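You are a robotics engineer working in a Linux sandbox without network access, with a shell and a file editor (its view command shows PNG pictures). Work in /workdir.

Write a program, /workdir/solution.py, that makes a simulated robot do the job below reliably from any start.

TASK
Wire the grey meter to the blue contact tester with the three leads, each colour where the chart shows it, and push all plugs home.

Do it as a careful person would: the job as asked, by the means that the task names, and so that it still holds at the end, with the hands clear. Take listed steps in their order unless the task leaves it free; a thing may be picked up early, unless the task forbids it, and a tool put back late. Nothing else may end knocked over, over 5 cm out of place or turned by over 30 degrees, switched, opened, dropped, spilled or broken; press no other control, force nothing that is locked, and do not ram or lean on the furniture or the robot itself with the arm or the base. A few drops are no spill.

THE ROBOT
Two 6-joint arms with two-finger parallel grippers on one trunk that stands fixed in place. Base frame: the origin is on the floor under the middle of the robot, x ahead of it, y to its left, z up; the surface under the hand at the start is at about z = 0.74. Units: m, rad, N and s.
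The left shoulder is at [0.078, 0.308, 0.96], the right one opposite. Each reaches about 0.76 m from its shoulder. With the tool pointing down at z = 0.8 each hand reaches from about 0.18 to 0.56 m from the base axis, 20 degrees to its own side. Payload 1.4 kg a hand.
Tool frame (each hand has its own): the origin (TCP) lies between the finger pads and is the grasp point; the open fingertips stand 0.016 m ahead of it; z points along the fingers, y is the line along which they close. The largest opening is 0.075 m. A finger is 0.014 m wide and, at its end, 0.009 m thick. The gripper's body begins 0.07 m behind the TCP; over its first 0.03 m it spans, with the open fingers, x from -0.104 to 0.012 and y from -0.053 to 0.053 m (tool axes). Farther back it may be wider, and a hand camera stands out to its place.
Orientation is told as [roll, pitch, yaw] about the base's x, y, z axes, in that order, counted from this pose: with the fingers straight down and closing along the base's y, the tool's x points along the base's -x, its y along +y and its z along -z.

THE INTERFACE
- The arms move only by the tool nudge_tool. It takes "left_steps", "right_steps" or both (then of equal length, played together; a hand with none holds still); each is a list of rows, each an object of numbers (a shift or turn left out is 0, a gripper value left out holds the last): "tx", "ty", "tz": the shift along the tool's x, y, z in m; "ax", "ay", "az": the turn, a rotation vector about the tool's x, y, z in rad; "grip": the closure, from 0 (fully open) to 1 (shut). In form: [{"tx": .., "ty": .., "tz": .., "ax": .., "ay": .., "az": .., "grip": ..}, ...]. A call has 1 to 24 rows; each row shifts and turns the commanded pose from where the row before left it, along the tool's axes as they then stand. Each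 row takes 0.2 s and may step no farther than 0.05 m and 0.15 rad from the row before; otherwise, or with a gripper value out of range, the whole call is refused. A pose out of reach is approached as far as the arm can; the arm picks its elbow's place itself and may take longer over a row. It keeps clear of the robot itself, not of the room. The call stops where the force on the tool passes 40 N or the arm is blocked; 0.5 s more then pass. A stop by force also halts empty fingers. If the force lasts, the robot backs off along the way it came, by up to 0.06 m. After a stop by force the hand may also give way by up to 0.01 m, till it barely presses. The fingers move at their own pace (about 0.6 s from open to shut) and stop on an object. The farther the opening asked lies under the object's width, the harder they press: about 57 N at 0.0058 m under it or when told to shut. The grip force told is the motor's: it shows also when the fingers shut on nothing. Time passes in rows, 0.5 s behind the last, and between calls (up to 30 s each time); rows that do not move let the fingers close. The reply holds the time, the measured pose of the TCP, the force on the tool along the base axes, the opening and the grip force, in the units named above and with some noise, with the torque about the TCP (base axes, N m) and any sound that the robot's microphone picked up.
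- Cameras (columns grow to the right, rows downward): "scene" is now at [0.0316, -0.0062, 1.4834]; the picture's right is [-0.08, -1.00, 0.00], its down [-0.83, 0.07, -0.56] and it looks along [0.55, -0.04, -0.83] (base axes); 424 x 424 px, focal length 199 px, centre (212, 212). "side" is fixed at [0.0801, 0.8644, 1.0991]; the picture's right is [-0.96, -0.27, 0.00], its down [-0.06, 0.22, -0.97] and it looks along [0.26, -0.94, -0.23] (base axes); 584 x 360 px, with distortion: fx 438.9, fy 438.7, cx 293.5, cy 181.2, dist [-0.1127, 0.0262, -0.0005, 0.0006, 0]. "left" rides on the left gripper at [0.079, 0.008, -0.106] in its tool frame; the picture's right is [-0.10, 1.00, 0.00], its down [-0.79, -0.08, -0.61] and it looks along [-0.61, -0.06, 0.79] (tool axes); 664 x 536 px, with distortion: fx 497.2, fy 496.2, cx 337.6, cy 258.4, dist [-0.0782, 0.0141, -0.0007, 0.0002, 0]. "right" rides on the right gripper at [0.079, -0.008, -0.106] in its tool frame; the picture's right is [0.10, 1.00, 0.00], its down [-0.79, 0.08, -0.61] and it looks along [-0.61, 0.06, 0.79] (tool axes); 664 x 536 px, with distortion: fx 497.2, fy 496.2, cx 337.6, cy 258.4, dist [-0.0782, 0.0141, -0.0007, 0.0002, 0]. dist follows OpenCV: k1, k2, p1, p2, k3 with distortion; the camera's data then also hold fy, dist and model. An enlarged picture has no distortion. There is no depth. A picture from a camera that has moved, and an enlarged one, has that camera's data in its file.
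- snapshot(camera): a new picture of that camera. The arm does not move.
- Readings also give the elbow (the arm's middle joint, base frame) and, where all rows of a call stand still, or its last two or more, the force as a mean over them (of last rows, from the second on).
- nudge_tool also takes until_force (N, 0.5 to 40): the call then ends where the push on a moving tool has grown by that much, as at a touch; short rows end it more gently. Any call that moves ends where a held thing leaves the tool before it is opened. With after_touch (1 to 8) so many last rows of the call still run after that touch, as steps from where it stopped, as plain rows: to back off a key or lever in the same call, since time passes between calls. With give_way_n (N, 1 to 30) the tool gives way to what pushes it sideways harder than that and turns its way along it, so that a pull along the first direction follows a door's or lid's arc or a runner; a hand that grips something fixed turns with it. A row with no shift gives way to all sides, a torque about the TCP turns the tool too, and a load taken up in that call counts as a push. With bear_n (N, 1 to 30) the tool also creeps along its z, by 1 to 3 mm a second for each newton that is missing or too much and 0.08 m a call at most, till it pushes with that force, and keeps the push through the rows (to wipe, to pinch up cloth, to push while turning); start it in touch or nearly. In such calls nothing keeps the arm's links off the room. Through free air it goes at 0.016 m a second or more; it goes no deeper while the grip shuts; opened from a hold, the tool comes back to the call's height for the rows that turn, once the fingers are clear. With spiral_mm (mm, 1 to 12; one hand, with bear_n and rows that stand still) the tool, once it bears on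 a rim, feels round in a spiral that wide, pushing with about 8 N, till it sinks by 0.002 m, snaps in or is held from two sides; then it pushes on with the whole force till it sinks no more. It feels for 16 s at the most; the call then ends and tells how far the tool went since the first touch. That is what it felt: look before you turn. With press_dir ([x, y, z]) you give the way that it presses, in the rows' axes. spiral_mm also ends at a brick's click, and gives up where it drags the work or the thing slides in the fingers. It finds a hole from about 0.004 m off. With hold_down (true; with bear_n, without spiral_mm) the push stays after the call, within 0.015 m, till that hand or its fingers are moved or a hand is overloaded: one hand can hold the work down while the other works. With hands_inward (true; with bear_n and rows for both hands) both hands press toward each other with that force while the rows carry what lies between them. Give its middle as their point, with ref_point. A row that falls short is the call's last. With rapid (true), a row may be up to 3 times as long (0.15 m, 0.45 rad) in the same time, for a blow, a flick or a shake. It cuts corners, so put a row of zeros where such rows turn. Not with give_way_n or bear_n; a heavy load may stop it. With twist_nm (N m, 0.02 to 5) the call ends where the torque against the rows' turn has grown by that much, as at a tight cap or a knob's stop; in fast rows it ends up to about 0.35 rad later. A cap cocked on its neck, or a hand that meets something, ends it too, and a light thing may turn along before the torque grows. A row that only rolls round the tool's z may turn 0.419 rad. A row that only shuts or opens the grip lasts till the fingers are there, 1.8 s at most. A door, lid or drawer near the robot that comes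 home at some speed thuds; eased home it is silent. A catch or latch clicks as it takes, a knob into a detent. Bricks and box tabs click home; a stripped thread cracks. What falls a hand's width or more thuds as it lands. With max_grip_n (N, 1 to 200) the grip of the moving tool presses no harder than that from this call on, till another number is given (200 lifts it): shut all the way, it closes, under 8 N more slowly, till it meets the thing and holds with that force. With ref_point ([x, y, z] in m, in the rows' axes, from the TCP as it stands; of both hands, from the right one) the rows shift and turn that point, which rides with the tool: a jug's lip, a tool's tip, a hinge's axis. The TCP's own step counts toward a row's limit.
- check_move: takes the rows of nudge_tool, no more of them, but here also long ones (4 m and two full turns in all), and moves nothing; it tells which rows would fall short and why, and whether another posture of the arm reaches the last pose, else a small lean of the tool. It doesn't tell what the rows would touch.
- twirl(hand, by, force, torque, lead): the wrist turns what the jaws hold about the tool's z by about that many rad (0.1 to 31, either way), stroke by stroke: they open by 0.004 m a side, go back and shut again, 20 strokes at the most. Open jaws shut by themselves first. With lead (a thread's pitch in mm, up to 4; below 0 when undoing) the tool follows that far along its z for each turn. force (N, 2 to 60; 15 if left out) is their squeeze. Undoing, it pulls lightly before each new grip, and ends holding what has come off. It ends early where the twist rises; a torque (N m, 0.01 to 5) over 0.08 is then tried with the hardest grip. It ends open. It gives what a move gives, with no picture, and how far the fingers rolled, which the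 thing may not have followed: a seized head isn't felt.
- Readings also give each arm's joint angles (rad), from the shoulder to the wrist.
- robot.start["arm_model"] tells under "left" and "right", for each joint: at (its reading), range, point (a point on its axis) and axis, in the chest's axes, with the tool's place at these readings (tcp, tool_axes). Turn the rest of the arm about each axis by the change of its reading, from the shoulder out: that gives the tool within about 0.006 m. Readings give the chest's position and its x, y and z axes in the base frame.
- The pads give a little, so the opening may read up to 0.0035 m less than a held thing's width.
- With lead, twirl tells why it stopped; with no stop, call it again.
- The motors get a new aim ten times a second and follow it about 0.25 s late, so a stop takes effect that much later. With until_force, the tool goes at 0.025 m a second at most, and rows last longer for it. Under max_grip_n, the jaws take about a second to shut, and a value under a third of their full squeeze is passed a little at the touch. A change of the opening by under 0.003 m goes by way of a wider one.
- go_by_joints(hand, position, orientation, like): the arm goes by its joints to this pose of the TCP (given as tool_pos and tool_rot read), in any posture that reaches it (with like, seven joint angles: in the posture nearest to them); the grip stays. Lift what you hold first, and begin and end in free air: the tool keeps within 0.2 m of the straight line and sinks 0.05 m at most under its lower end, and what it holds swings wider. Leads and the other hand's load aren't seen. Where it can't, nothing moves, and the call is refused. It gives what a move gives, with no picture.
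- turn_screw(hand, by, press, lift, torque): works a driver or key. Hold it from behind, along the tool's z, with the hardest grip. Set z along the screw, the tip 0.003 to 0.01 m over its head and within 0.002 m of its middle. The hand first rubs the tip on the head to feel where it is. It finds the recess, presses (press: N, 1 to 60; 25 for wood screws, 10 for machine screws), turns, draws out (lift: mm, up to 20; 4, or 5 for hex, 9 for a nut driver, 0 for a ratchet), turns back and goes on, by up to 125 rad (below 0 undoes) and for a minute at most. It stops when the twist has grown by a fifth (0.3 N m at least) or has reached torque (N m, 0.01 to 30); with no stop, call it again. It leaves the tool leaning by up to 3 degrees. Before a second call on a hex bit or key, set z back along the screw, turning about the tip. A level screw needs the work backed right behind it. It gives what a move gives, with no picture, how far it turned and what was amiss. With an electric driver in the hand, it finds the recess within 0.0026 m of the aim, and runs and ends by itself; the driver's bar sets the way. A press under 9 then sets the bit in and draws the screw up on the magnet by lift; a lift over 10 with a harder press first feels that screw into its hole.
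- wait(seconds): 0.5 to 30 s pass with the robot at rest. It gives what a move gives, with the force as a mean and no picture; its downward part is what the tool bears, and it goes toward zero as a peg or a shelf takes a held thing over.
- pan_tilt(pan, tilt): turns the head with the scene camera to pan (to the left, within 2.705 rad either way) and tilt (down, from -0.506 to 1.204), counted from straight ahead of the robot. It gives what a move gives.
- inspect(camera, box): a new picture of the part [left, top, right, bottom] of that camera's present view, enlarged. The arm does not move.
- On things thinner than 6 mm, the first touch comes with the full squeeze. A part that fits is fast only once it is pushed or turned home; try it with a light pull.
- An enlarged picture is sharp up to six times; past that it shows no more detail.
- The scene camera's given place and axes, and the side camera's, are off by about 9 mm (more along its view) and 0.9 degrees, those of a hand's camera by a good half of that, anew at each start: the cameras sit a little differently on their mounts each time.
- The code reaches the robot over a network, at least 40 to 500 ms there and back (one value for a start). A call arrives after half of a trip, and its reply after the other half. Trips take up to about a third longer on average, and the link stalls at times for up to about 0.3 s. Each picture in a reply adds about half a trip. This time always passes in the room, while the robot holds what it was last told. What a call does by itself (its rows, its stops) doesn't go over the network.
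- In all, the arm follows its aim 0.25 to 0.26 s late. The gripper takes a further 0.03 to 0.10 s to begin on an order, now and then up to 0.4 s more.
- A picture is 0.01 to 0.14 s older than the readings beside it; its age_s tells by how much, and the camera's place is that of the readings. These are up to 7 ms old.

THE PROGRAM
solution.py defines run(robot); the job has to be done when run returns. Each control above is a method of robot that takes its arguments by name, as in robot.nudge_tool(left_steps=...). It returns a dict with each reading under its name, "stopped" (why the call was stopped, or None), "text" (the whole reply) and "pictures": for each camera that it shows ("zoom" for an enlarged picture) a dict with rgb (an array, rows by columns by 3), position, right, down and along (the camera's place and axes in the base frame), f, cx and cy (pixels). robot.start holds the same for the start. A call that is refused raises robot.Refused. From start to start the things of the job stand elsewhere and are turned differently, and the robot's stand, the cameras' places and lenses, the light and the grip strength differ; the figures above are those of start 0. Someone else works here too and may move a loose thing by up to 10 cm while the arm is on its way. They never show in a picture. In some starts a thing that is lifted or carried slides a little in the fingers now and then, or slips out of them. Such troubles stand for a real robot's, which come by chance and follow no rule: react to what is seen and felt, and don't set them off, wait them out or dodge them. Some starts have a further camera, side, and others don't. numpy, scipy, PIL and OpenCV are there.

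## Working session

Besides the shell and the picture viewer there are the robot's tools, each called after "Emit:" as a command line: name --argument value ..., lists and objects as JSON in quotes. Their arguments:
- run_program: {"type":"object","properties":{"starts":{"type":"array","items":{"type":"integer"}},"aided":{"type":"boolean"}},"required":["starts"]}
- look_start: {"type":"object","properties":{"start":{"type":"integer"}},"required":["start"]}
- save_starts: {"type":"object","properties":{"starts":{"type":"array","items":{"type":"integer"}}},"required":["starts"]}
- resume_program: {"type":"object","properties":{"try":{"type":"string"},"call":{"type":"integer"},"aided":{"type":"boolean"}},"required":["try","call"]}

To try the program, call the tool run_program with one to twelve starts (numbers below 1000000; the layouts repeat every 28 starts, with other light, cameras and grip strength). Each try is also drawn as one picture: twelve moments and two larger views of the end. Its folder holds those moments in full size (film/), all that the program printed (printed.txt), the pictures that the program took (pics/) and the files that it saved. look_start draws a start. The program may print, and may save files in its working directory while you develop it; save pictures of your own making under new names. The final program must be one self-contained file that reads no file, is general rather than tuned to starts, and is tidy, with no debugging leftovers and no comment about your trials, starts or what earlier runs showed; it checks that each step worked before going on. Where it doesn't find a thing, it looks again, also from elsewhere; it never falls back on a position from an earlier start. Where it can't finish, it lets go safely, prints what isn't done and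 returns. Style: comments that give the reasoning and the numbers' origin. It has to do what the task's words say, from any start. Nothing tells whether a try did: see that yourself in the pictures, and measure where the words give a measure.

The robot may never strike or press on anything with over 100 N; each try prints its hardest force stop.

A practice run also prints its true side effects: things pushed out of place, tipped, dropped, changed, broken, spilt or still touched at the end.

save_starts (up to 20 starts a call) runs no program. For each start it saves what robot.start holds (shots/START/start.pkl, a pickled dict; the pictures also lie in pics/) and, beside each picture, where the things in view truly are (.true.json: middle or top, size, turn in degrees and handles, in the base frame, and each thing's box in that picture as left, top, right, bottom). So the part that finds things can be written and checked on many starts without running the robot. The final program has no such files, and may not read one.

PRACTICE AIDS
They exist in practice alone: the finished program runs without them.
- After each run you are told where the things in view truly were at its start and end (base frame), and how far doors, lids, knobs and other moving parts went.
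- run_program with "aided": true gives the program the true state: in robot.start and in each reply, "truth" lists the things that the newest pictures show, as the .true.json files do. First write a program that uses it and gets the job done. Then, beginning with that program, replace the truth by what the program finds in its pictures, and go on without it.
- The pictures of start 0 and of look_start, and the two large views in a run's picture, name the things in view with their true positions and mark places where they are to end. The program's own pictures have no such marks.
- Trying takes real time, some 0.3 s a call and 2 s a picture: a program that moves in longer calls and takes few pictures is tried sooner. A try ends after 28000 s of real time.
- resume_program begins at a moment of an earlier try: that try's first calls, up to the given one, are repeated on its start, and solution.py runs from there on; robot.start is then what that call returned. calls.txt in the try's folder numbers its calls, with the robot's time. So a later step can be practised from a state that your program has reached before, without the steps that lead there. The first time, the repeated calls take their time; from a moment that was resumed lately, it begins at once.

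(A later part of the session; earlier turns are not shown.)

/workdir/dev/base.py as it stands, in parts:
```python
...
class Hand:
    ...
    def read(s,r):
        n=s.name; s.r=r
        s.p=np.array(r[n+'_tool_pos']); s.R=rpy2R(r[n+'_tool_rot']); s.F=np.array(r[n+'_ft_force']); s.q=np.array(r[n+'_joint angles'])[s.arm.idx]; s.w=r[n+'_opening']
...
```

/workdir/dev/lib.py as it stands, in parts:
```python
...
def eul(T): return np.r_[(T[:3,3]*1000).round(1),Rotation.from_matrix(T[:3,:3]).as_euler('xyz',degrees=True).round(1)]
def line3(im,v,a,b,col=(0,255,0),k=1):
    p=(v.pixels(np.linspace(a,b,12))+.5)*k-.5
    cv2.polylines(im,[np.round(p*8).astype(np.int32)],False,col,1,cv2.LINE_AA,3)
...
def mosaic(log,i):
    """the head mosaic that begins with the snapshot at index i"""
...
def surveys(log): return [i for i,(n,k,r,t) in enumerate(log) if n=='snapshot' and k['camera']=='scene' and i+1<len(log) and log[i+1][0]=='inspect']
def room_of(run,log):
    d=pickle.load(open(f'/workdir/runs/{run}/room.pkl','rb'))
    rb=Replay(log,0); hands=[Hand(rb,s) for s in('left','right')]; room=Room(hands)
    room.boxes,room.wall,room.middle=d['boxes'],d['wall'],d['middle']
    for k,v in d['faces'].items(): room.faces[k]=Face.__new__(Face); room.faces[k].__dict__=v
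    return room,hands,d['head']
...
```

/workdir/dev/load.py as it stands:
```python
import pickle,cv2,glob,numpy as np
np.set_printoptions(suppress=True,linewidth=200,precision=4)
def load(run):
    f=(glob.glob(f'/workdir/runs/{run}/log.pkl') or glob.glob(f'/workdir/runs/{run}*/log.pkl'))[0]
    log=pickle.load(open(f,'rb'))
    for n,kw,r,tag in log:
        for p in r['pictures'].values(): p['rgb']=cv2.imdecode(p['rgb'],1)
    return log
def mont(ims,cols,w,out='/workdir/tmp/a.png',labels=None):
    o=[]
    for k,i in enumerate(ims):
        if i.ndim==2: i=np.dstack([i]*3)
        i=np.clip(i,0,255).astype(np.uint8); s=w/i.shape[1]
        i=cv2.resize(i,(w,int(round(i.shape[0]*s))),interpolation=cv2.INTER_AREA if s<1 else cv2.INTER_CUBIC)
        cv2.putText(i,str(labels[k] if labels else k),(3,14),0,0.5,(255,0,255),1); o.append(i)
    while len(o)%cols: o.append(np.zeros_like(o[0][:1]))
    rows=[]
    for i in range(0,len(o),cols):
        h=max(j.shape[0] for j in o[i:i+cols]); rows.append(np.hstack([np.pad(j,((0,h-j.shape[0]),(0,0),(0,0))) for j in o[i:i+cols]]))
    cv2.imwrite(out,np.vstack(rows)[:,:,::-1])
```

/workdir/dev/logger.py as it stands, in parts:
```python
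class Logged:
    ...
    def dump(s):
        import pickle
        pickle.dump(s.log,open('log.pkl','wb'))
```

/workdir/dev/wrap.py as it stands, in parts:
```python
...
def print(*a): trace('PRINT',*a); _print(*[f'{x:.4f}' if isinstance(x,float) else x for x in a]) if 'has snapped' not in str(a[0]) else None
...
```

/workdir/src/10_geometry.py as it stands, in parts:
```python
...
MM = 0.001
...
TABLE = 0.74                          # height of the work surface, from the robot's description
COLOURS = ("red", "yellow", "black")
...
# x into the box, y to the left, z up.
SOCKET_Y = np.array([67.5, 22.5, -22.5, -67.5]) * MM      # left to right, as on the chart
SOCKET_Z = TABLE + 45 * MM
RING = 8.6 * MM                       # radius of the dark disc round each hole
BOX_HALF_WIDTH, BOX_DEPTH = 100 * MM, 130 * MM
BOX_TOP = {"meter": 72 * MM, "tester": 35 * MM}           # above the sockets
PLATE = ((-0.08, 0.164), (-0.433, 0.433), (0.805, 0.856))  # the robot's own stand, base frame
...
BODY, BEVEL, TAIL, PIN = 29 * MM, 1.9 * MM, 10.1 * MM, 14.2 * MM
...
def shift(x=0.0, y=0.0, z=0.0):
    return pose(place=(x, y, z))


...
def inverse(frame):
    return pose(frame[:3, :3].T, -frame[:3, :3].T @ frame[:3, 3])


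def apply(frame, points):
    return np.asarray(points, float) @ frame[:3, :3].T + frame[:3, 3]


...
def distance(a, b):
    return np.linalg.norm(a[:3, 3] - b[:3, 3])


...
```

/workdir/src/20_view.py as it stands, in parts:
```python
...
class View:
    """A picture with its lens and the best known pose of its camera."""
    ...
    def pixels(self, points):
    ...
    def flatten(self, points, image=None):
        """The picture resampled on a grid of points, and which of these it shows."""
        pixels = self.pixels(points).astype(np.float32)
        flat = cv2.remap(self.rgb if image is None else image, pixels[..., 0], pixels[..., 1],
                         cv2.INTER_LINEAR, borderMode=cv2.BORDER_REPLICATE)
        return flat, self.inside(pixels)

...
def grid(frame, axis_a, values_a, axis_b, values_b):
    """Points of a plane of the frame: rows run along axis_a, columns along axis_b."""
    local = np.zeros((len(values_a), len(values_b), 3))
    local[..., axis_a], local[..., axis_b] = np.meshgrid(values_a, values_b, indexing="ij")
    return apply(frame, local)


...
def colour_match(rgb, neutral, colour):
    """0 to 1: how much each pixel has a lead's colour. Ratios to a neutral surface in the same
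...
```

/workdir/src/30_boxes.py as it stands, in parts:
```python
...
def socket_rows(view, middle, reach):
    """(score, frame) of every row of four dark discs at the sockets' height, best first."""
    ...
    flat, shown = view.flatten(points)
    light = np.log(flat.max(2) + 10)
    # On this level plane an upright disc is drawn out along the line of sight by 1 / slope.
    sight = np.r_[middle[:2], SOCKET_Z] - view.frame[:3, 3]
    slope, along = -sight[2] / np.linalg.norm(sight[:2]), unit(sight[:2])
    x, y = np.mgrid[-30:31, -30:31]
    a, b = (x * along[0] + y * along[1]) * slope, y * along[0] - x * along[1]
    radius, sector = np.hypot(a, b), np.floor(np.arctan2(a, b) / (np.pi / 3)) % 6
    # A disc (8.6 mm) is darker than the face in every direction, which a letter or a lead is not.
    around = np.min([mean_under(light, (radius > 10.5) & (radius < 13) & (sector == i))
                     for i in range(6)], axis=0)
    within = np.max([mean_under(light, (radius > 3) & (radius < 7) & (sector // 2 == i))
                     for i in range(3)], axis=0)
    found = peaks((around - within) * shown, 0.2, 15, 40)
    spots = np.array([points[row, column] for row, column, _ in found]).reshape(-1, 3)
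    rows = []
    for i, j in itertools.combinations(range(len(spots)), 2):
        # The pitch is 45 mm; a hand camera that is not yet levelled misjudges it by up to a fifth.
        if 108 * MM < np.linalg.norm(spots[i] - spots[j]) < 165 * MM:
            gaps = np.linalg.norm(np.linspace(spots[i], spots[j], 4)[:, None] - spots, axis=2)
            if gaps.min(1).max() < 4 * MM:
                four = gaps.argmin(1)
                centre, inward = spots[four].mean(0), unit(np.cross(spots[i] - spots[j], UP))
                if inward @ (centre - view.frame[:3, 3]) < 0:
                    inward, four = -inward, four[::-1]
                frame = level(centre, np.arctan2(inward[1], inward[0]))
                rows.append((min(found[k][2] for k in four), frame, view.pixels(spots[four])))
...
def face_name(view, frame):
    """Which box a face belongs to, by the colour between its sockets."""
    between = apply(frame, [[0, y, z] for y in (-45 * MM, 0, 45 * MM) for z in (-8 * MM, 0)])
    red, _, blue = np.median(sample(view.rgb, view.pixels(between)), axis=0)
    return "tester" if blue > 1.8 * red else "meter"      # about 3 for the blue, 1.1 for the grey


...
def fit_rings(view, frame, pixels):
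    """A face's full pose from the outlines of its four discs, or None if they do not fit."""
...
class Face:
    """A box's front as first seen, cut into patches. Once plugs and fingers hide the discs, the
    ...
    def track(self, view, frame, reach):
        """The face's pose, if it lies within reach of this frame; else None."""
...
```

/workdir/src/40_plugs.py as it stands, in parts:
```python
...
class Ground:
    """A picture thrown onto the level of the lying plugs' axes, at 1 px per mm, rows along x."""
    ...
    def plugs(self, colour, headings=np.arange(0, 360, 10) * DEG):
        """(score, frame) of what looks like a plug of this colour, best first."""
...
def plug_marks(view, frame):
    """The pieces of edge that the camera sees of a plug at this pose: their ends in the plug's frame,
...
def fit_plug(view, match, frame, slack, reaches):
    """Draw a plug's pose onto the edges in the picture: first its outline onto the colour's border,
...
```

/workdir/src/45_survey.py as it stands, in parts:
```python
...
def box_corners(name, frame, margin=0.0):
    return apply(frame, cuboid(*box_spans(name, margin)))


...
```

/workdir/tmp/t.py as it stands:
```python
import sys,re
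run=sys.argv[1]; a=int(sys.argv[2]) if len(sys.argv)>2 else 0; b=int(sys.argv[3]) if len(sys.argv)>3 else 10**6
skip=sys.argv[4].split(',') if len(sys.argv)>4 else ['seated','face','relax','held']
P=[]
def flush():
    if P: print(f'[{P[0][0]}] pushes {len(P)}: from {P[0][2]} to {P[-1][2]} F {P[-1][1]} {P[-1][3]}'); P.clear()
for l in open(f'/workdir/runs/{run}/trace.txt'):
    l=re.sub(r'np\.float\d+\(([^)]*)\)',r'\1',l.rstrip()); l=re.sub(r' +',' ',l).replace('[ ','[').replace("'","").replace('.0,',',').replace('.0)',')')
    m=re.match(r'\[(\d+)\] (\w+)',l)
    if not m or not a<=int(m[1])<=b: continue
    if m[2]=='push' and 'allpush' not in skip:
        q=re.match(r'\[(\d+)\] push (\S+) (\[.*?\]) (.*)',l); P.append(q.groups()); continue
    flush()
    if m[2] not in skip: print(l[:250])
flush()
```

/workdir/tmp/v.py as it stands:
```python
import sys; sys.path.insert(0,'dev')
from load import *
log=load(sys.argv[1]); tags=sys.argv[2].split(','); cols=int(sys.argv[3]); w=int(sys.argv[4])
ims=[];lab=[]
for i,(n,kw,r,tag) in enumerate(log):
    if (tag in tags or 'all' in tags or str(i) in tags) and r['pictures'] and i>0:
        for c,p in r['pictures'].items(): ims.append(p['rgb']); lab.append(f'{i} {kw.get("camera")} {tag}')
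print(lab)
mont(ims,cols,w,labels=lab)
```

View /workdir/tmp/b.png

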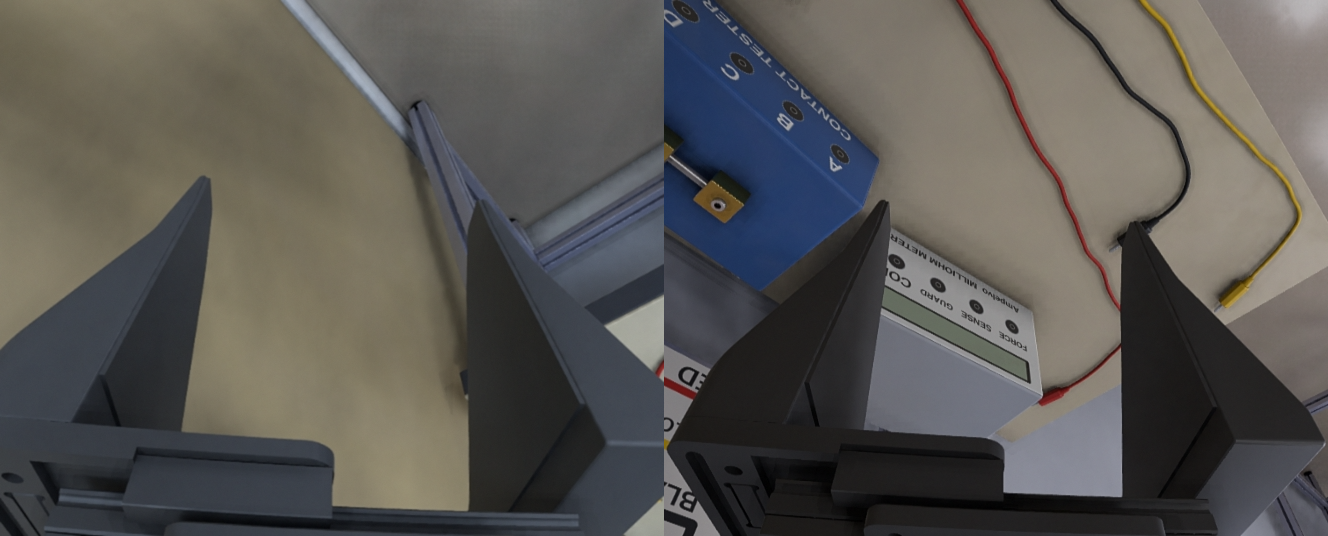

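```bash
cd /workdir && cp -r src tmp/src_015 && python3 - <<'E'
import re
def sub(f,a,b):
    s=open(f).read(); assert a in s,(f,a); open(f,'w').write(s.replace(a,b))
sub('src/10_geometry.py','SOCKET_Y = np.array([67.5, 22.5, -22.5, -67.5]) * MM      # left to right, as on the chart\nSOCKET_Z = TABLE + 45 * MM\nRING = 8.6 * MM ','PITCH = 44 * MM\nSOCKET_Y = np.array([1.5, 0.5, -0.5, -1.5]) * PITCH       # left to right, as on the chart\nSOCKET_Z = TABLE + 47 * MM\nRING = 8.4 * MM ')
sub('src/10_geometry.py','{"meter": 72 * MM, "tester": 35 * MM}','{"meter": 70 * MM, "tester": 33 * MM}')
sub('src/30_boxes.py','''        # The pitch is 45 mm; a hand camera that is not yet levelled misjudges it by up to a fifth.
        if 108 * MM < np.linalg.norm(spots[i] - spots[j]) < 165 * MM:''','''        # A hand camera that is not yet levelled misjudges the pitch by up to a fifth.
        if 0.8 < np.linalg.norm(spots[i] - spots[j]) / (3 * PITCH) < 1.25:''')
sub('src/30_boxes.py','(-45 * MM, 0, 45 * MM)','(-PITCH, 0, PITCH)')
sub('src/30_boxes.py','A disc (8.6 mm)','A disc (8.4 mm)')
E
cat > tmp/c2.py <<'E'
exec(open('/workdir/dev/lib.py').read())
run=sys.argv[1]; log=load(run); F={}; ims=[]
for i,(n,k,r,tag) in enumerate(log):
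    if tag=='study_face':
        st=r['state']; v=View(list(r['pictures'].values())[0],st['frame'])
        for name,box in st['boxes'].items():
            for _,f,px in socket_rows(v,box[:3,3],0.17):
                if face_name(v,f)==name and n=='inspect':
                    f=fit_rings(v,f,px)
                    if f is not None and name not in F:
                        F[name]=Face(v,f); print(i,name,eul(f))
                        im=v.rgb.astype(np.uint8).copy(); c=box_corners(name,f)
                        for a,b in itertools.combinations(range(8),2):
                            if bin(a^b).count('1')==1: line3(im,v,c[a],c[b])
                        ims.append(im)
pickle.dump({k:f.__dict__ for k,f in F.items()},open(f'tmp/faces_{run}.pkl','wb'))
mont(ims,2,660)
E
python3 tmp/c2.py 015_start14; python3 tmp/v.py 015_start14 none 1 100 2>/dev/null | head -1; python3 tmp/c2.py 015_start14 >/dev/null; python3 tmp/t.py 015_start14 0 2000 seated,relax | head -70
```

```text
11 meter [510.6  73.1 793.9  -2.9  -1.4   7.9]
14 tester [ 528.4 -155.9  781.2   -1.5    0.5   -2.1]
[]
[19] loose [(black, 0.97, 415, -249, 0), (black, 0.8, 435, 157, 0), (black, 0.65, 544, -42, 180), (red, 0.97, 470, 249, 0), (red, 0.96, 461, -335, 0), (yellow, 0.93, 499, 309, 0), (yellow, 0.89, 466, -187, 0)]
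[19] JOB (yellow, tester, 3) right [466. -187.2 746.7 0. 0. 0. ] plug 0.89
[22] see yellow [461.8 -186.6 749.2 -0.4 0.7 -3. ] 0.97
[24] see yellow [463.9 -186.5 748.6 0.2 0.8 -3.5] 0.95
[24] plan plug 0.89 0.00 [-34.5 0. 9.1 180. 40. 180. ]
[31] grip 1.20 11.80 [-0.4 0.3 2.7]
[33] held [2.9 0.3 -1. -0. 0.5 -0. ] [-37.5 -0.3 11. -180. 40.5 -180. ] 0.69 0.00
[35] face [1.3 1. 1.3 0.4 0.2 0.2]
[36] held [-1.2 -0.1 0. -0. 0.5 -0. ] [-33.9 -0.2 10. -180. 41. -180. ] 0.72 0.00
[38] face [-0.2 0.4 0.7 0. -0. 0.1]
[41] held [0. 0. 0. 0. 0. 0.] [-35.2 -0.2 10.3 -180. 41. -180. ] 0.72 0.00
[42] face [-0.1 0.1 -0. 0. 0. 0. ]
[46] pushes 12: from [-16.1 -0.1 0.6] to [-2.6 -0.1 1.9] F 8.00 [-11.9 0. 1. ] snap
[59] PRINT The yellow plug has snapped into the testers socket 4.
[65] loose [(black, 0.97, 415, -249, 0), (black, 0.82, 436, 157, 0), (red, 0.96, 461, -335, 0), (red, 0.87, 470, 248, 0), (yellow, 0.87, 498, 306, 0)]
[65] JOB (black, meter, 3) left [436. 156.8 746.7 0. 0. 0. ] plug 0.89
[68] see black [433.4 157.1 745.1 -1.3 1. -2.7] 0.91
[71] see black [409.1 154.8 746.3 -0.8 -6.1 -6.5] 0.34
[71] PRINT Trying again: the hands camera does not show the black plug.
[77] loose [(black, 0.97, 414, -249, 0), (black, 0.81, 436, 157, 0), (red, 0.96, 461, -335, 0), (red, 0.87, 470, 248, 0), (yellow, 0.87, 498, 306, 0)]
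[77] JOB (black, tester, 0) right [414. -249.2 746.7 0. 0. 0. ] plug 0.89
[79] see black [408.8 -250. 749. 1.3 1.8 -2.8] 0.88
[81] see black [413.1 -249.3 745.4 -0.7 0.9 -3.2] 0.89
[81] plan plug 0.89 0.00 [-34.5 0. 9.1 180. 40. 180. ]
[91] grip 2.05 12.20 [-2.1 -0.3 3.6]
[93] held [2. 0.1 -0.4 -0. 1.5 -0. ] [-36.7 -0.1 10.5 -180. 41.5 -180. ] 0.61 0.00
[95] face [-0.5 -2.2 1.5 -0.6 -0.2 -0.7]
[96] held [1.9 -0. -0.4 -0. -0.3 0. ] [-36.8 -0.1 10.7 180. 41.2 180. ] 0.68 0.00
[98] face [1. -2.6 1.7 0.1 -0.1 -0.5]
[100] held [1.7 0. -0.2 0. -0.2 -0. ] [-36.6 -0.2 10.6 180. 41. 180. ] 0.72 0.00
[101] face [-0.6 -0. -0.1 -0.1 0.1 0.1]
[108] pushes 8: from [-16.2 -0. 0.7] to [-4.1 -0.1 1.3] F 5.00 [-10.4 -0.6 4.1] snap
[117] PRINT The black plug has snapped into the testers socket 1.
[123] loose [(black, 0.88, 435, 155, -30), (red, 0.96, 462, -335, 0), (red, 0.88, 470, 248, 0), (yellow, 0.88, 498, 310, 10)]
[123] JOB (black, meter, 3) left [435.1 154.6 746.7 0. 0. -30. ] plug 3.89
[125] see black [431.6 158.1 743. -2.1 1.7 -27. ] 0.92
[128] see black [430.5 156.5 747.1 -0.8 2.6 -27.5] 0.95
[128] plan plug 3.89 0.00 [-34.2 0. 8.6 180. 45. 180. ]
[139] grip 1.49 11.90 [0.6 0.2 0.4]
[141] held [5.1 -0.4 -1. 0. 2. -0. ] [-39.7 0.4 9.7 -180. 47. -180. ] 0.59 0.00
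[145] face [-0.5 -0.1 2.7 -1.3 -0. -0.2]
[146] held [3.5 -0.1 -0.5 -0. -0.1 -0. ] [-40.7 0.5 9.9 -180. 46.9 -180. ] 0.59 0.00
[148] face [0.1 0.5 1.4 0. -0.1 0.1]
[151] held [1.7 -0.1 -0.3 0. 0. 0. ] [-39.9 0.5 9.8 -180. 46.9 -180. ] 0.57 0.00
[152] face [-0.1 -0.1 -0. -0. 0.1 0.1]
[160] pushes 13: from [-13.2 -0.3 2.4] to [2.5 1.7 1.2] F 8.00 [-11. 1.7 0.8] snap
[174] PRINT The black plug has snapped into the meters socket 4.
[180] loose [(red, 0.96, 462, -335, 0), (red, 0.87, 470, 248, 0), (yellow, 0.89, 498, 310, 10)]
[180] JOB (red, tester, 1) right [462. -335.2 746.7 0. 0. 0. ] plug 0.89
[182] see red [458.5 -333. 744. -1.6 0.7 -0.2] 0.92
[185] see red [459.6 -332.8 743.1 0.7 1.4 -0.4] 0.97
[185] plan plug 0.89 0.00 [-34.5 0. 9.1 180. 40. 180. ]
[193] grip 1.68 11.90 [-0.3 0. 3.6]
[195] held [0.6 0.2 -0.3 -0. 1.2 -0. ] [-35.3 -0.2 10.3 180. 41.2 180. ] 0.62 0.00
[199] face [-2.1 3.5 -1. 0.2 -0.2 0.6]
[200] held [1.5 0. -0.2 0. 0. 0. ] [-36.3 -0.2 10.4 180. 41.2 180. ] 0.68 0.00
[202] face [1. -1. 0. -0.1 -0.3 -0.3]
[204] held [2. 0. -0.4 0. 0. 0. ] [-36.8 -0.3 10.4 180. 41.2 180. ] 0.69 0.00
[205] face [-0.2 -0.3 0.8 0. -0.1 -0. ]
[211] pushes 11: from [-14.5 -0.1 0.8] to [-2.2 -0.2 1.8] F 8.00 [-8.6 -0.1 3.5] snap
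[223] PRINT The red plug has snapped into the testers socket 2.
[229] loose [(red, 0.88, 471, 248, 0), (yellow, 0.89, 499, 310, 10)]
[229] JOB (red, meter, 0) left [471. 247.8 746.7 0. 0. 0. ] plug 0.89
[231] see red [469.5 255.6 738.7 0.9 -1. 2.4] 0.93
[234] see red [469.3 250.4 741. -3.1 -0.2 1.9] 0.83
[234] plan plug 0.89 0.00 [-34.2 0. 8.6 180. 45. 180. ]
[241] grip 1.76 11.90 [0.1 -1.2 -0.4]
[243] held [1.2 -0.5 1. -0. -0.5 -0. ] [-35.3 0.5 9.7 -180. 44.5 -180. ] 0.65 0.00
[247] face [1.9 0.2 -4. 0.8 0. 0.1]
[248] held [-3. 0.2 0.3 0. 0.5 0. ] [-31.4 0.3 8.9 -180. 45. -180. ] 0.68 0.00
```

View /workdir/tmp/a.png

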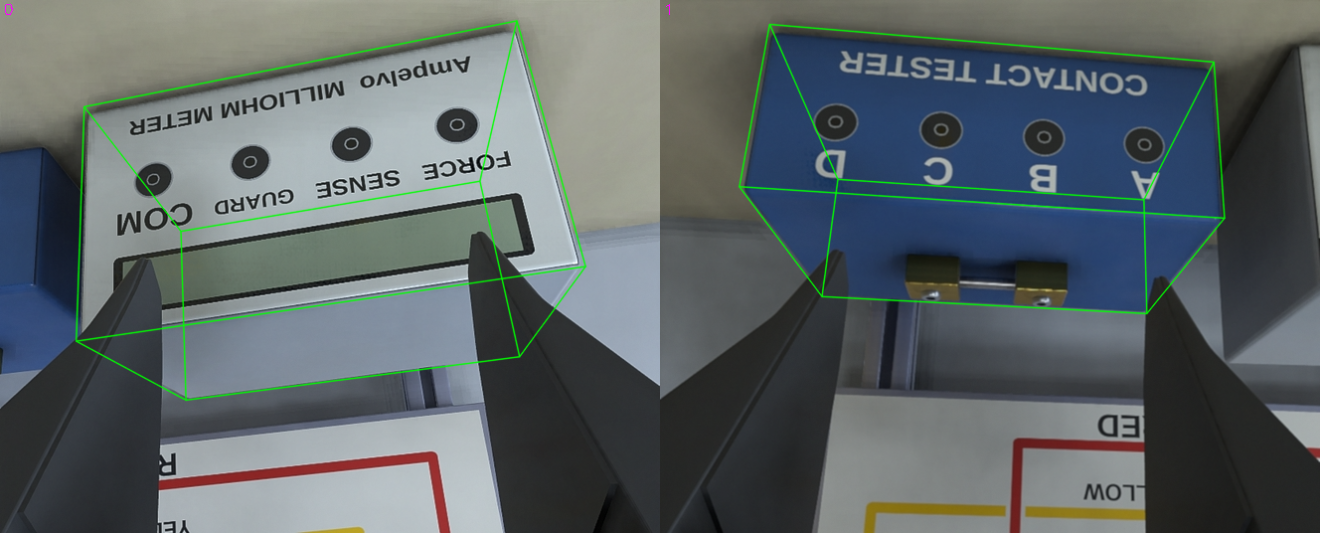

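```bash
cd /workdir && cat > tmp/c3.py <<'E'
exec(open('/workdir/dev/lib.py').read())
run=sys.argv[1]; log=load(run); F={}
for k,v in pickle.load(open(f'tmp/faces_{run}.pkl','rb')).items(): F[k]=Face.__new__(Face); F[k].__dict__=v
ims=[]
for a in sys.argv[2:]:
    i,name,socks=a.split(':'); r=log[int(i)][2]; st=r['state']; v=View(list(r['pictures'].values())[0],st['frame'])
    f=F[name].track(v,st['boxes'][name],12*MM); print(eul(inverse(st['boxes'][name])@f))
    for s in socks.split(','):
        col={'r':'red','y':'yellow','b':'black'}[s[0]]; P=f@shift(y=SOCKET_Y[int(s[1])])
        K=5; c=v.pixels(apply(P,[-20*MM,0,0])).astype(int); big=cv2.resize(v.rgb,None,fx=K,fy=K,interpolation=cv2.INTER_CUBIC)
        big=np.clip((np.log(np.maximum(big,0)+6)-np.log(12))/np.log(220/12)*255,0,255).astype(np.uint8)
        for p in v.pixels(apply(P,plug_marks(v,P)[0].reshape(-1,3))): cv2.circle(big,tuple(np.round((p+.5)*K-.5).astype(int)),2,(0,255,0),-1)
        ims.append(np.pad(big,((300,300),(300,300),(0,0)))[c[1]*K:c[1]*K+600,c[0]*K:c[0]*K+600])
        table=np.median(v.rgb[:60].reshape(-1,3),axis=0)
        g,o=fit_plug(v,colour_match(v.rgb,table,col),P,[0.3,0.05,0.05,0.01,0.01,0.01],np.array([1.2,0.7,0.5,0.4])*MM)
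        print(col,eul(inverse(P)@g),o,distance(g,v.frame)/distance(P,v.frame))
mont(ims,3,500)
E
python3 tmp/c3.py 015_start14 199:tester:y3,b0 205:tester:y3,b0 247:meter:b3 95:tester:y3
```

```text
[-6.7  3.9  0.8  0.2 -0.2  0.6]
yellow [-1.2  0.2 -0.1  0.3 -0.1  0. ] 0.9893095483575413 0.9955069775243454
black [ 5.2  1.3 -2.1 -2.6 -1.3 -0.5] 0.7374837941817275 1.0259296890943093
[-4.6  0.3  1.7  0.  -0.1 -0. ]
yellow [-1.4  0.3 -0.1 -0.2  0.6 -0. ] 0.9504638472763457 0.9937221478473176
black [ 1.9  0.6 -0.3 -1.8  0.2 -0.2] 0.8336716543997869 1.0099567603763226
[-2.6  1.9 -2.4  0.8  0.   0.1]
black [ 2.  -1.7 -0.8 -1.8 -0.7  1.6] 0.9127017332926981 1.0106685939250066
[-5.1 -0.6  3.3 -0.5 -0.2 -0.7]
yellow [-0.4 -0.3 -0.5 -1.8 -0.2 -0. ] 0.9876162232320544 0.9998657494667516Traceback (most recent call last):
  File "/workdir/tmp/c3.py", line 17, in <module>
    mont(ims,3,500)
    ~~~~^^^^^^^^^^^
  File "/workdir/dev/load.py", line 13, in mont
    i=np.clip(i,0,255).astype(np.uint8); s=w/i.shape[1]
                                           ~^~~~~~~~~~~
ZeroDivisionError: division by zero
```

View /workdir/tmp/a.png

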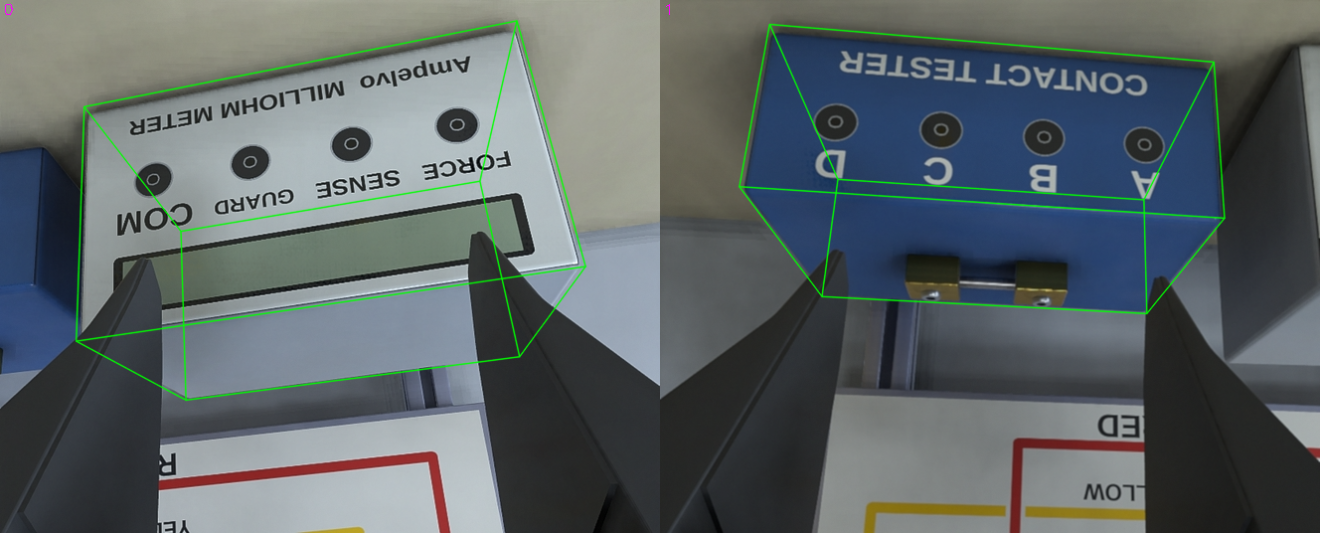

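```bash
cd /workdir && for r in 015_start14 015_start2 015_start3 015_start20; do echo $r; python3 tmp/t.py $r | grep -E "see black|does not show|no room" | head -40 | cut -c1-90 | tr '\n' ';' | sed 's/PRINT Trying again: the//g; s/see black//g'; echo; done; python3 - <<'E'
import sys; sys.path.insert(0,'dev')
from load import *
ims=[];lab=[]
for run,ids in (('015_start14',[71]),('015_start20',[36,561,570,580])):
    log=load(run)
    for i in ids: ims.append(list(log[i][2]['pictures'].values())[0]['rgb']); lab.append(f'{run} {i}')
ims.append(list(log[555][2]['pictures'].values())[0]['rgb']); lab.append('555')
mont(ims,3,500,labels=lab)
E
```

```text
015_start14
[68]  [433.4 157.1 745.1 -1.3 1. -2.7] 0.91;[71]  [409.1 154.8 746.3 -0.8 -6.1 -6.5] 0.34;[71]  hands camera does not show the black plug.;[79]  [408.8 -250. 749. 1.3 1.8 -2.8] 0.88;[81]  [413.1 -249.3 745.4 -0.7 0.9 -3.2] 0.89;[125]  [431.6 158.1 743. -2.1 1.7 -27. ] 0.92;[128]  [430.5 156.5 747.1 -0.8 2.6 -27.5] 0.95;
015_start2
[22]  [495.4 -201.2 745.9 2.6 -1.1 -10.1] 0.91;[24]  [495.8 -198.8 748. 4.1 -0.2 -9.2] 0.89;[284]  [548.7 213.9 752.9 2.7 5. -55.3] 0.69;[287]  [559.2 196.7 742.7 -6.3 0.1 -53.5] 0.77;[287]  fingers have no room at the black plug.;[295]  [548.8 215. 753.8 2.8 4.9 -55.1] 0.69;[298]  [560.6 191.9 740.8 -0.4 -1. -53.3] 0.68;[298]  fingers have no room at the black plug.;[344]  hands camera does not show the black plug.;[351]  [471.9 248.3 744.4 -3.8 -0.5 -51.6] 0.92;[354]  [473.2 249.5 742.5 -1.4 0.6 -51.8] 0.92;[428]  [456.5 -10.8 752.2 4.9 2. -125.4] 0.32;[428]  hands camera does not show the black plug.;[435]  [491.7 26.2 749.5 4.3 5.8 40.7] 0.71;[438]  hands camera does not show the black plug.;[446]  [466.3 -16.2 747.8 2. 0.7 -105.6] 0.34;[446]  hands camera does not show the black plug.;[482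]  [479.5 105.6 739.2 2.3 -3.7 73.8] 0.36;[482]  [474. -7.6 755.1 -3.9 -0.2 -45.4] 0.28;[482]  hands camera does not show the black plug.;[489]  [483.8 26.8 750.1 3.5 1.6 37.4] 0.70;[492]  [490. 20.7 748.1 -3.4 11.4 25.4] 0.80;[536]  [428.3 -19.7 748.8 -8.7 1.9 2.8] 0.87;[538]  [437.4 -22.6 745.9 9.8 -2. 3.6] 0.82;
015_start3
[23]  [371.4 -219. 746.4 -2.9 0.7 12. ] 0.90;[25]  [369.3 -218.8 748.3 0.2 3.1 12.6] 0.91;[285]  [388.7 133.5 739.2 -5.5 1. -22.9] 0.86;[288]  [388.8 133.8 741.3 1.3 2.7 -23.7] 0.92;
015_start20
[34]  [486.1 -178.1 746.1 -1.1 -0.2 -44.7] 0.92;[36]  [486.5 -178.8 740.7 1.9 10. -44. ] 0.58;[561]  [191.7 -463.1 748.8 -4. 0.6 9.2] 0.65;[561]  fingers have no room at the black plug.;[570]  hands camera does not show the black plug.;[580]  hands camera does not show the black plug.;[597]  [189.7 -175.6 747. -0.3 -3.2 28.3] 0.15;[597]  [151.1 -238.1 746.1 0.8 4.1 -130.3] 0.18;[597]  [203.7 -221.4 746.9 -0. -0. 49.9] 0.24;[597]  hands camera does not show the black plug.;[614]  [187.9 -175. 747.1 -0.2 -0.3 38.9] 0.03;[614]  [151.4 -237.3 746. 0.7 4.2 -130.1] 0.16;[614]  [205.5 -221.4 749. -0.1 -0.2 49.7] 0.25;[614]  hands camera does not show the black plug.;[635]  [307.5 -68.2 752.1 -9.2 0.9 -137.9] 0.31;[635]  hands camera does not show the black plug.;[655]  [382.7 -40.2 749.9 4.1 0.8 -70.4] 0.37;[655]  hands camera does not show the black plug.;[674]  [322.9 -100.1 759.5 -5.1 3.9 -145.1] 0.34;[674]  [352.9 -131.2 754.5 -0. 1.2 -155.1] 0.33;[674]  hands camera does not show the black plug.;[692]  [315.3 -90.1 759.5 -0.1 6.2 -130.4] 0.52;[694]  hands camera does not show the black plug.;[713]  [315.4 -80.8 755.6 0.1 8.3 -120.2] 0.40;[715]  hands camera does not show the black plug.;[734]  [320.9 -73.8 750.4 -3.4 2.5 -134.6] 0.36;[734]  hands camera does not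 show the black plug.;[753]  [384.6 -42.2 752.1 4.3 -0.1 -70.4] 0.40;[757]  hands camera does not show the black plug.;[776]  hands camera does not show the black plug.;
```

View /workdir/tmp/a.png

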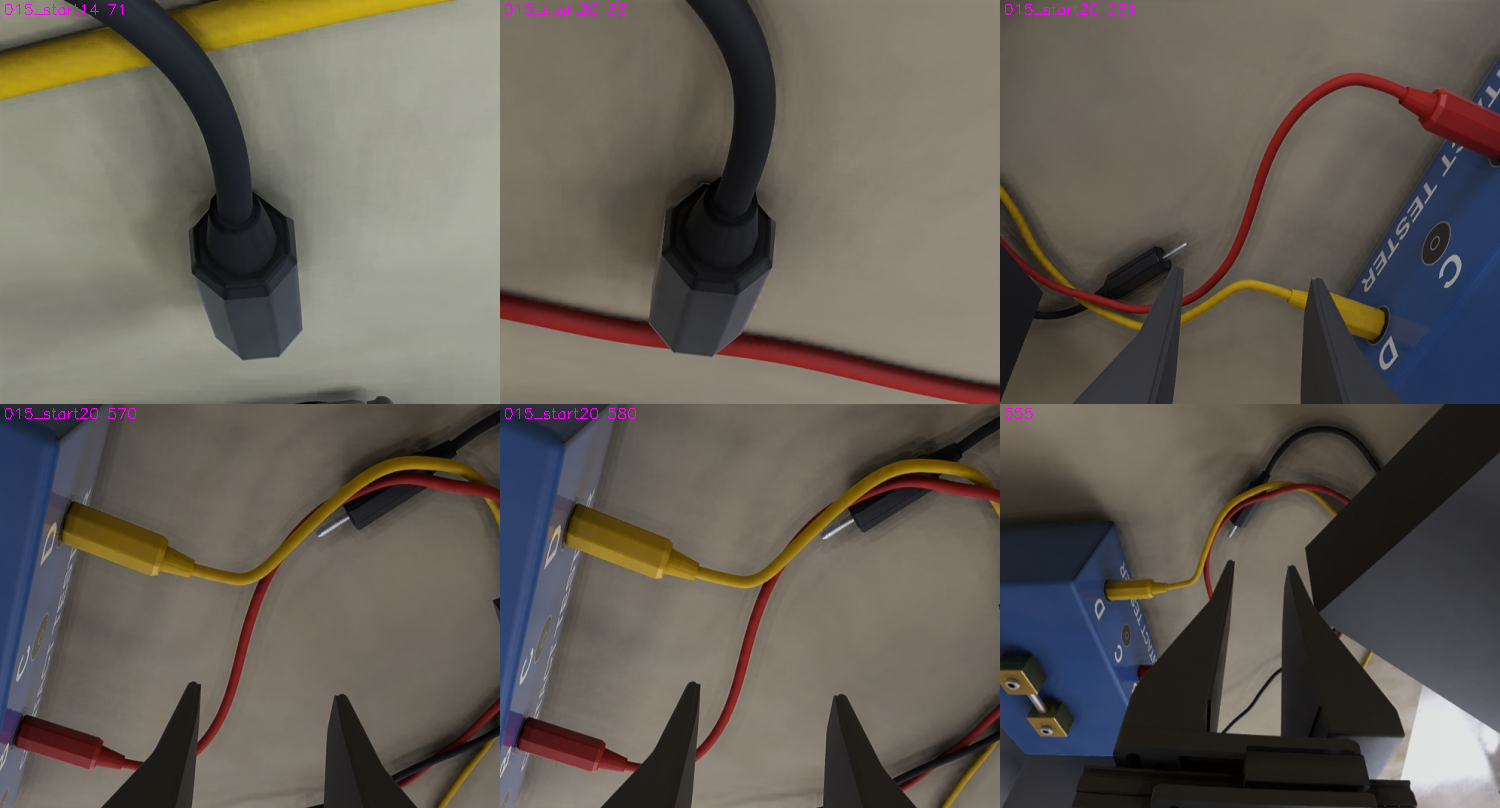

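```bash
cd /workdir && cat > tmp/s4.py <<'E'
exec(open('/workdir/dev/lib.py').read())
ims=[]
for a in sys.argv[1:]:
    run,ids=a.split(':'); log=load(run); room,hands,head=room_of(run,log); S=surveys(log); print(run,S)
    for i in map(int,ids.split(',')):
        i=S[i] if i<10 else i
        v=mosaic(log,i); v.frame=shift(*-head)@v.frame
        off=(inverse(room.wall)@room.middle)[1,3]; F=room.middle@shift(y=-off); print('wall',off)
        xs=np.arange(0.2,-0.36,-MM); ys=np.arange(0.88,-0.04,-MM)
        flat,_=v.flatten(grid(F,0,xs,1,ys)); flat=np.ascontiguousarray(flat.astype(np.uint8))
        def px(p): q=apply(inverse(F),p); return np.stack([(0.88-q[...,1])/MM,(0.2-q[...,0])/MM],-1).round().astype(int)
        cv2.polylines(flat,[px(apply(F,[[-0.27,0,0],[-0.27,0.77,0],[0.14,0.77,0],[0.14,0,0]]))],True,(0,255,255),1)
        g=Ground(v,(room.middle@shift(-0.05))[:3,3],0.5,room)
        for c in COLOURS:
            for sc,f in g.plugs(c):
                p=px(apply(f,[[0,0,0],[-BODY,0,0]])); cv2.line(flat,tuple(p[0]),tuple(p[1]),(0,255,0),1); cv2.putText(flat,f'{c[0]}{sc:.2f}',tuple(p[0]+[8,-5]),0,0.5,(255,0,255),1,cv2.LINE_AA)
        ims.append(flat)
mont(ims,2,800)
E
python3 tmp/s4.py 015_start2:2,326 015_start20:4,547 015_start14:2 015_start3:2
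```

```text
015_start2 [5, 8, 17, 75, 124, 177, 230, 278, 289, 300, 324, 347, 423, 430, 441, 448, 477, 485, 531, 593]
wall 0.401Traceback (most recent call last):
  File "/workdir/tmp/s4.py", line 7, in <module>
    v=mosaic(log,i); v.frame=shift(*-head)@v.frame
  File "<string>", line 24, in mosaic
KeyError: 'scene'
```

View /workdir/tmp/a.png

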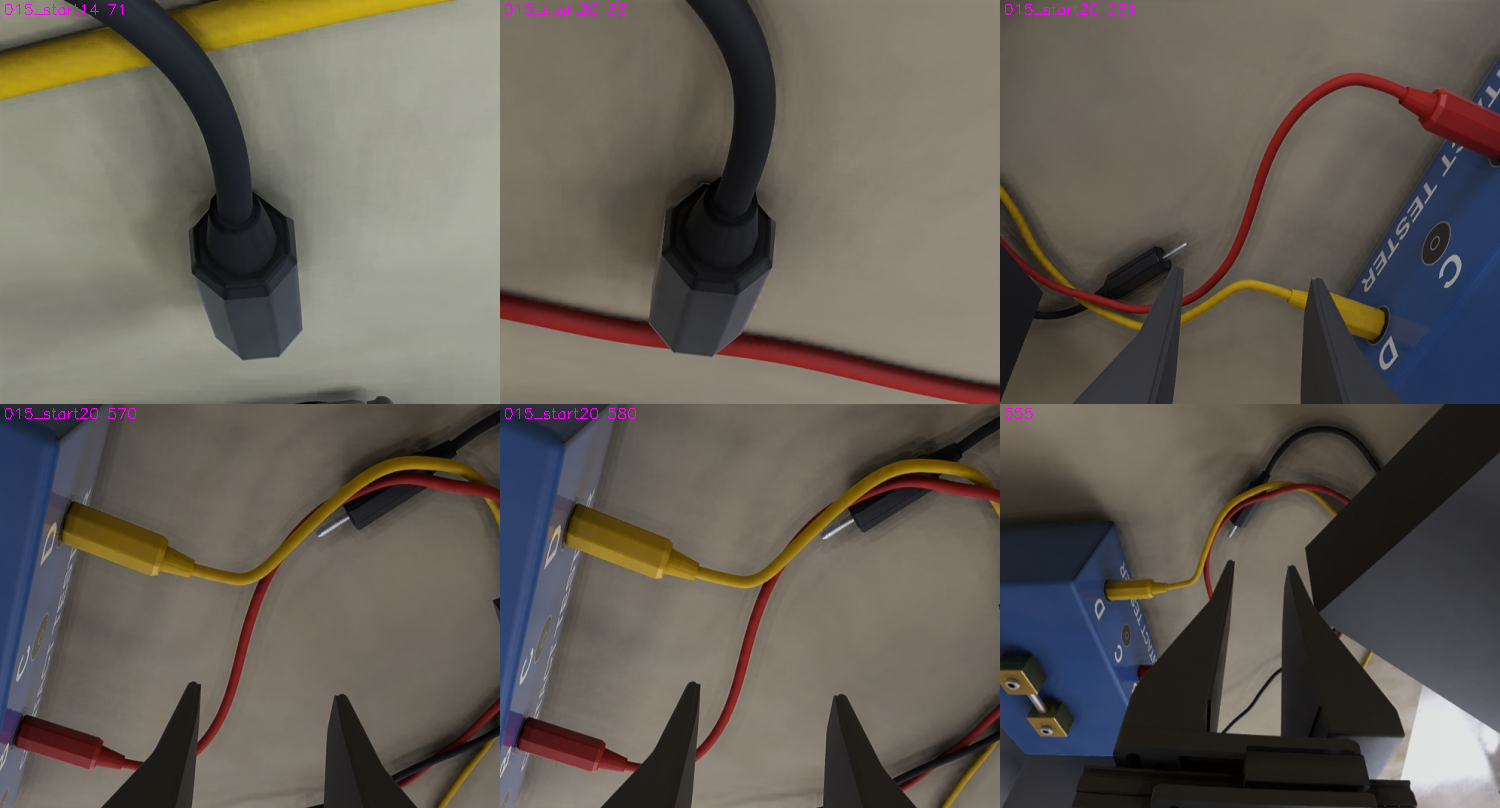

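```bash
cd /workdir && sed -i 's/i=S\[i\] if i<10 else i/i=S[i] if i<10 else max(s for s in S if s<=i)/' tmp/s4.py && python3 tmp/s4.py 015_start2:2,326 015_start20:31,552 015_start14:2 015_start3:2 && cp tmp/a.png tmp/b.png
```

```text
015_start2 [5, 8, 17, 75, 124, 177, 230, 278, 289, 300, 324, 347, 423, 430, 441, 448, 477, 485, 531, 593]
wall 0.401
wall 0.401
015_start20 [5, 8, 16, 19, 29, 82, 137, 171, 292, 362, 398, 451, 479, 550, 563, 573, 583, 600, 617, 638, 658, 676, 696, 718, 736, 759]
wall 0.38900000000000007
wall 0.38900000000000007
015_start14 [4, 7, 16, 62, 74, 120, 177, 226, 272, 322]
wall 0.38900000000000007
015_start3 [5, 8, 18, 70, 117, 172, 227, 281, 338]
wall 0.40100000000000013
```

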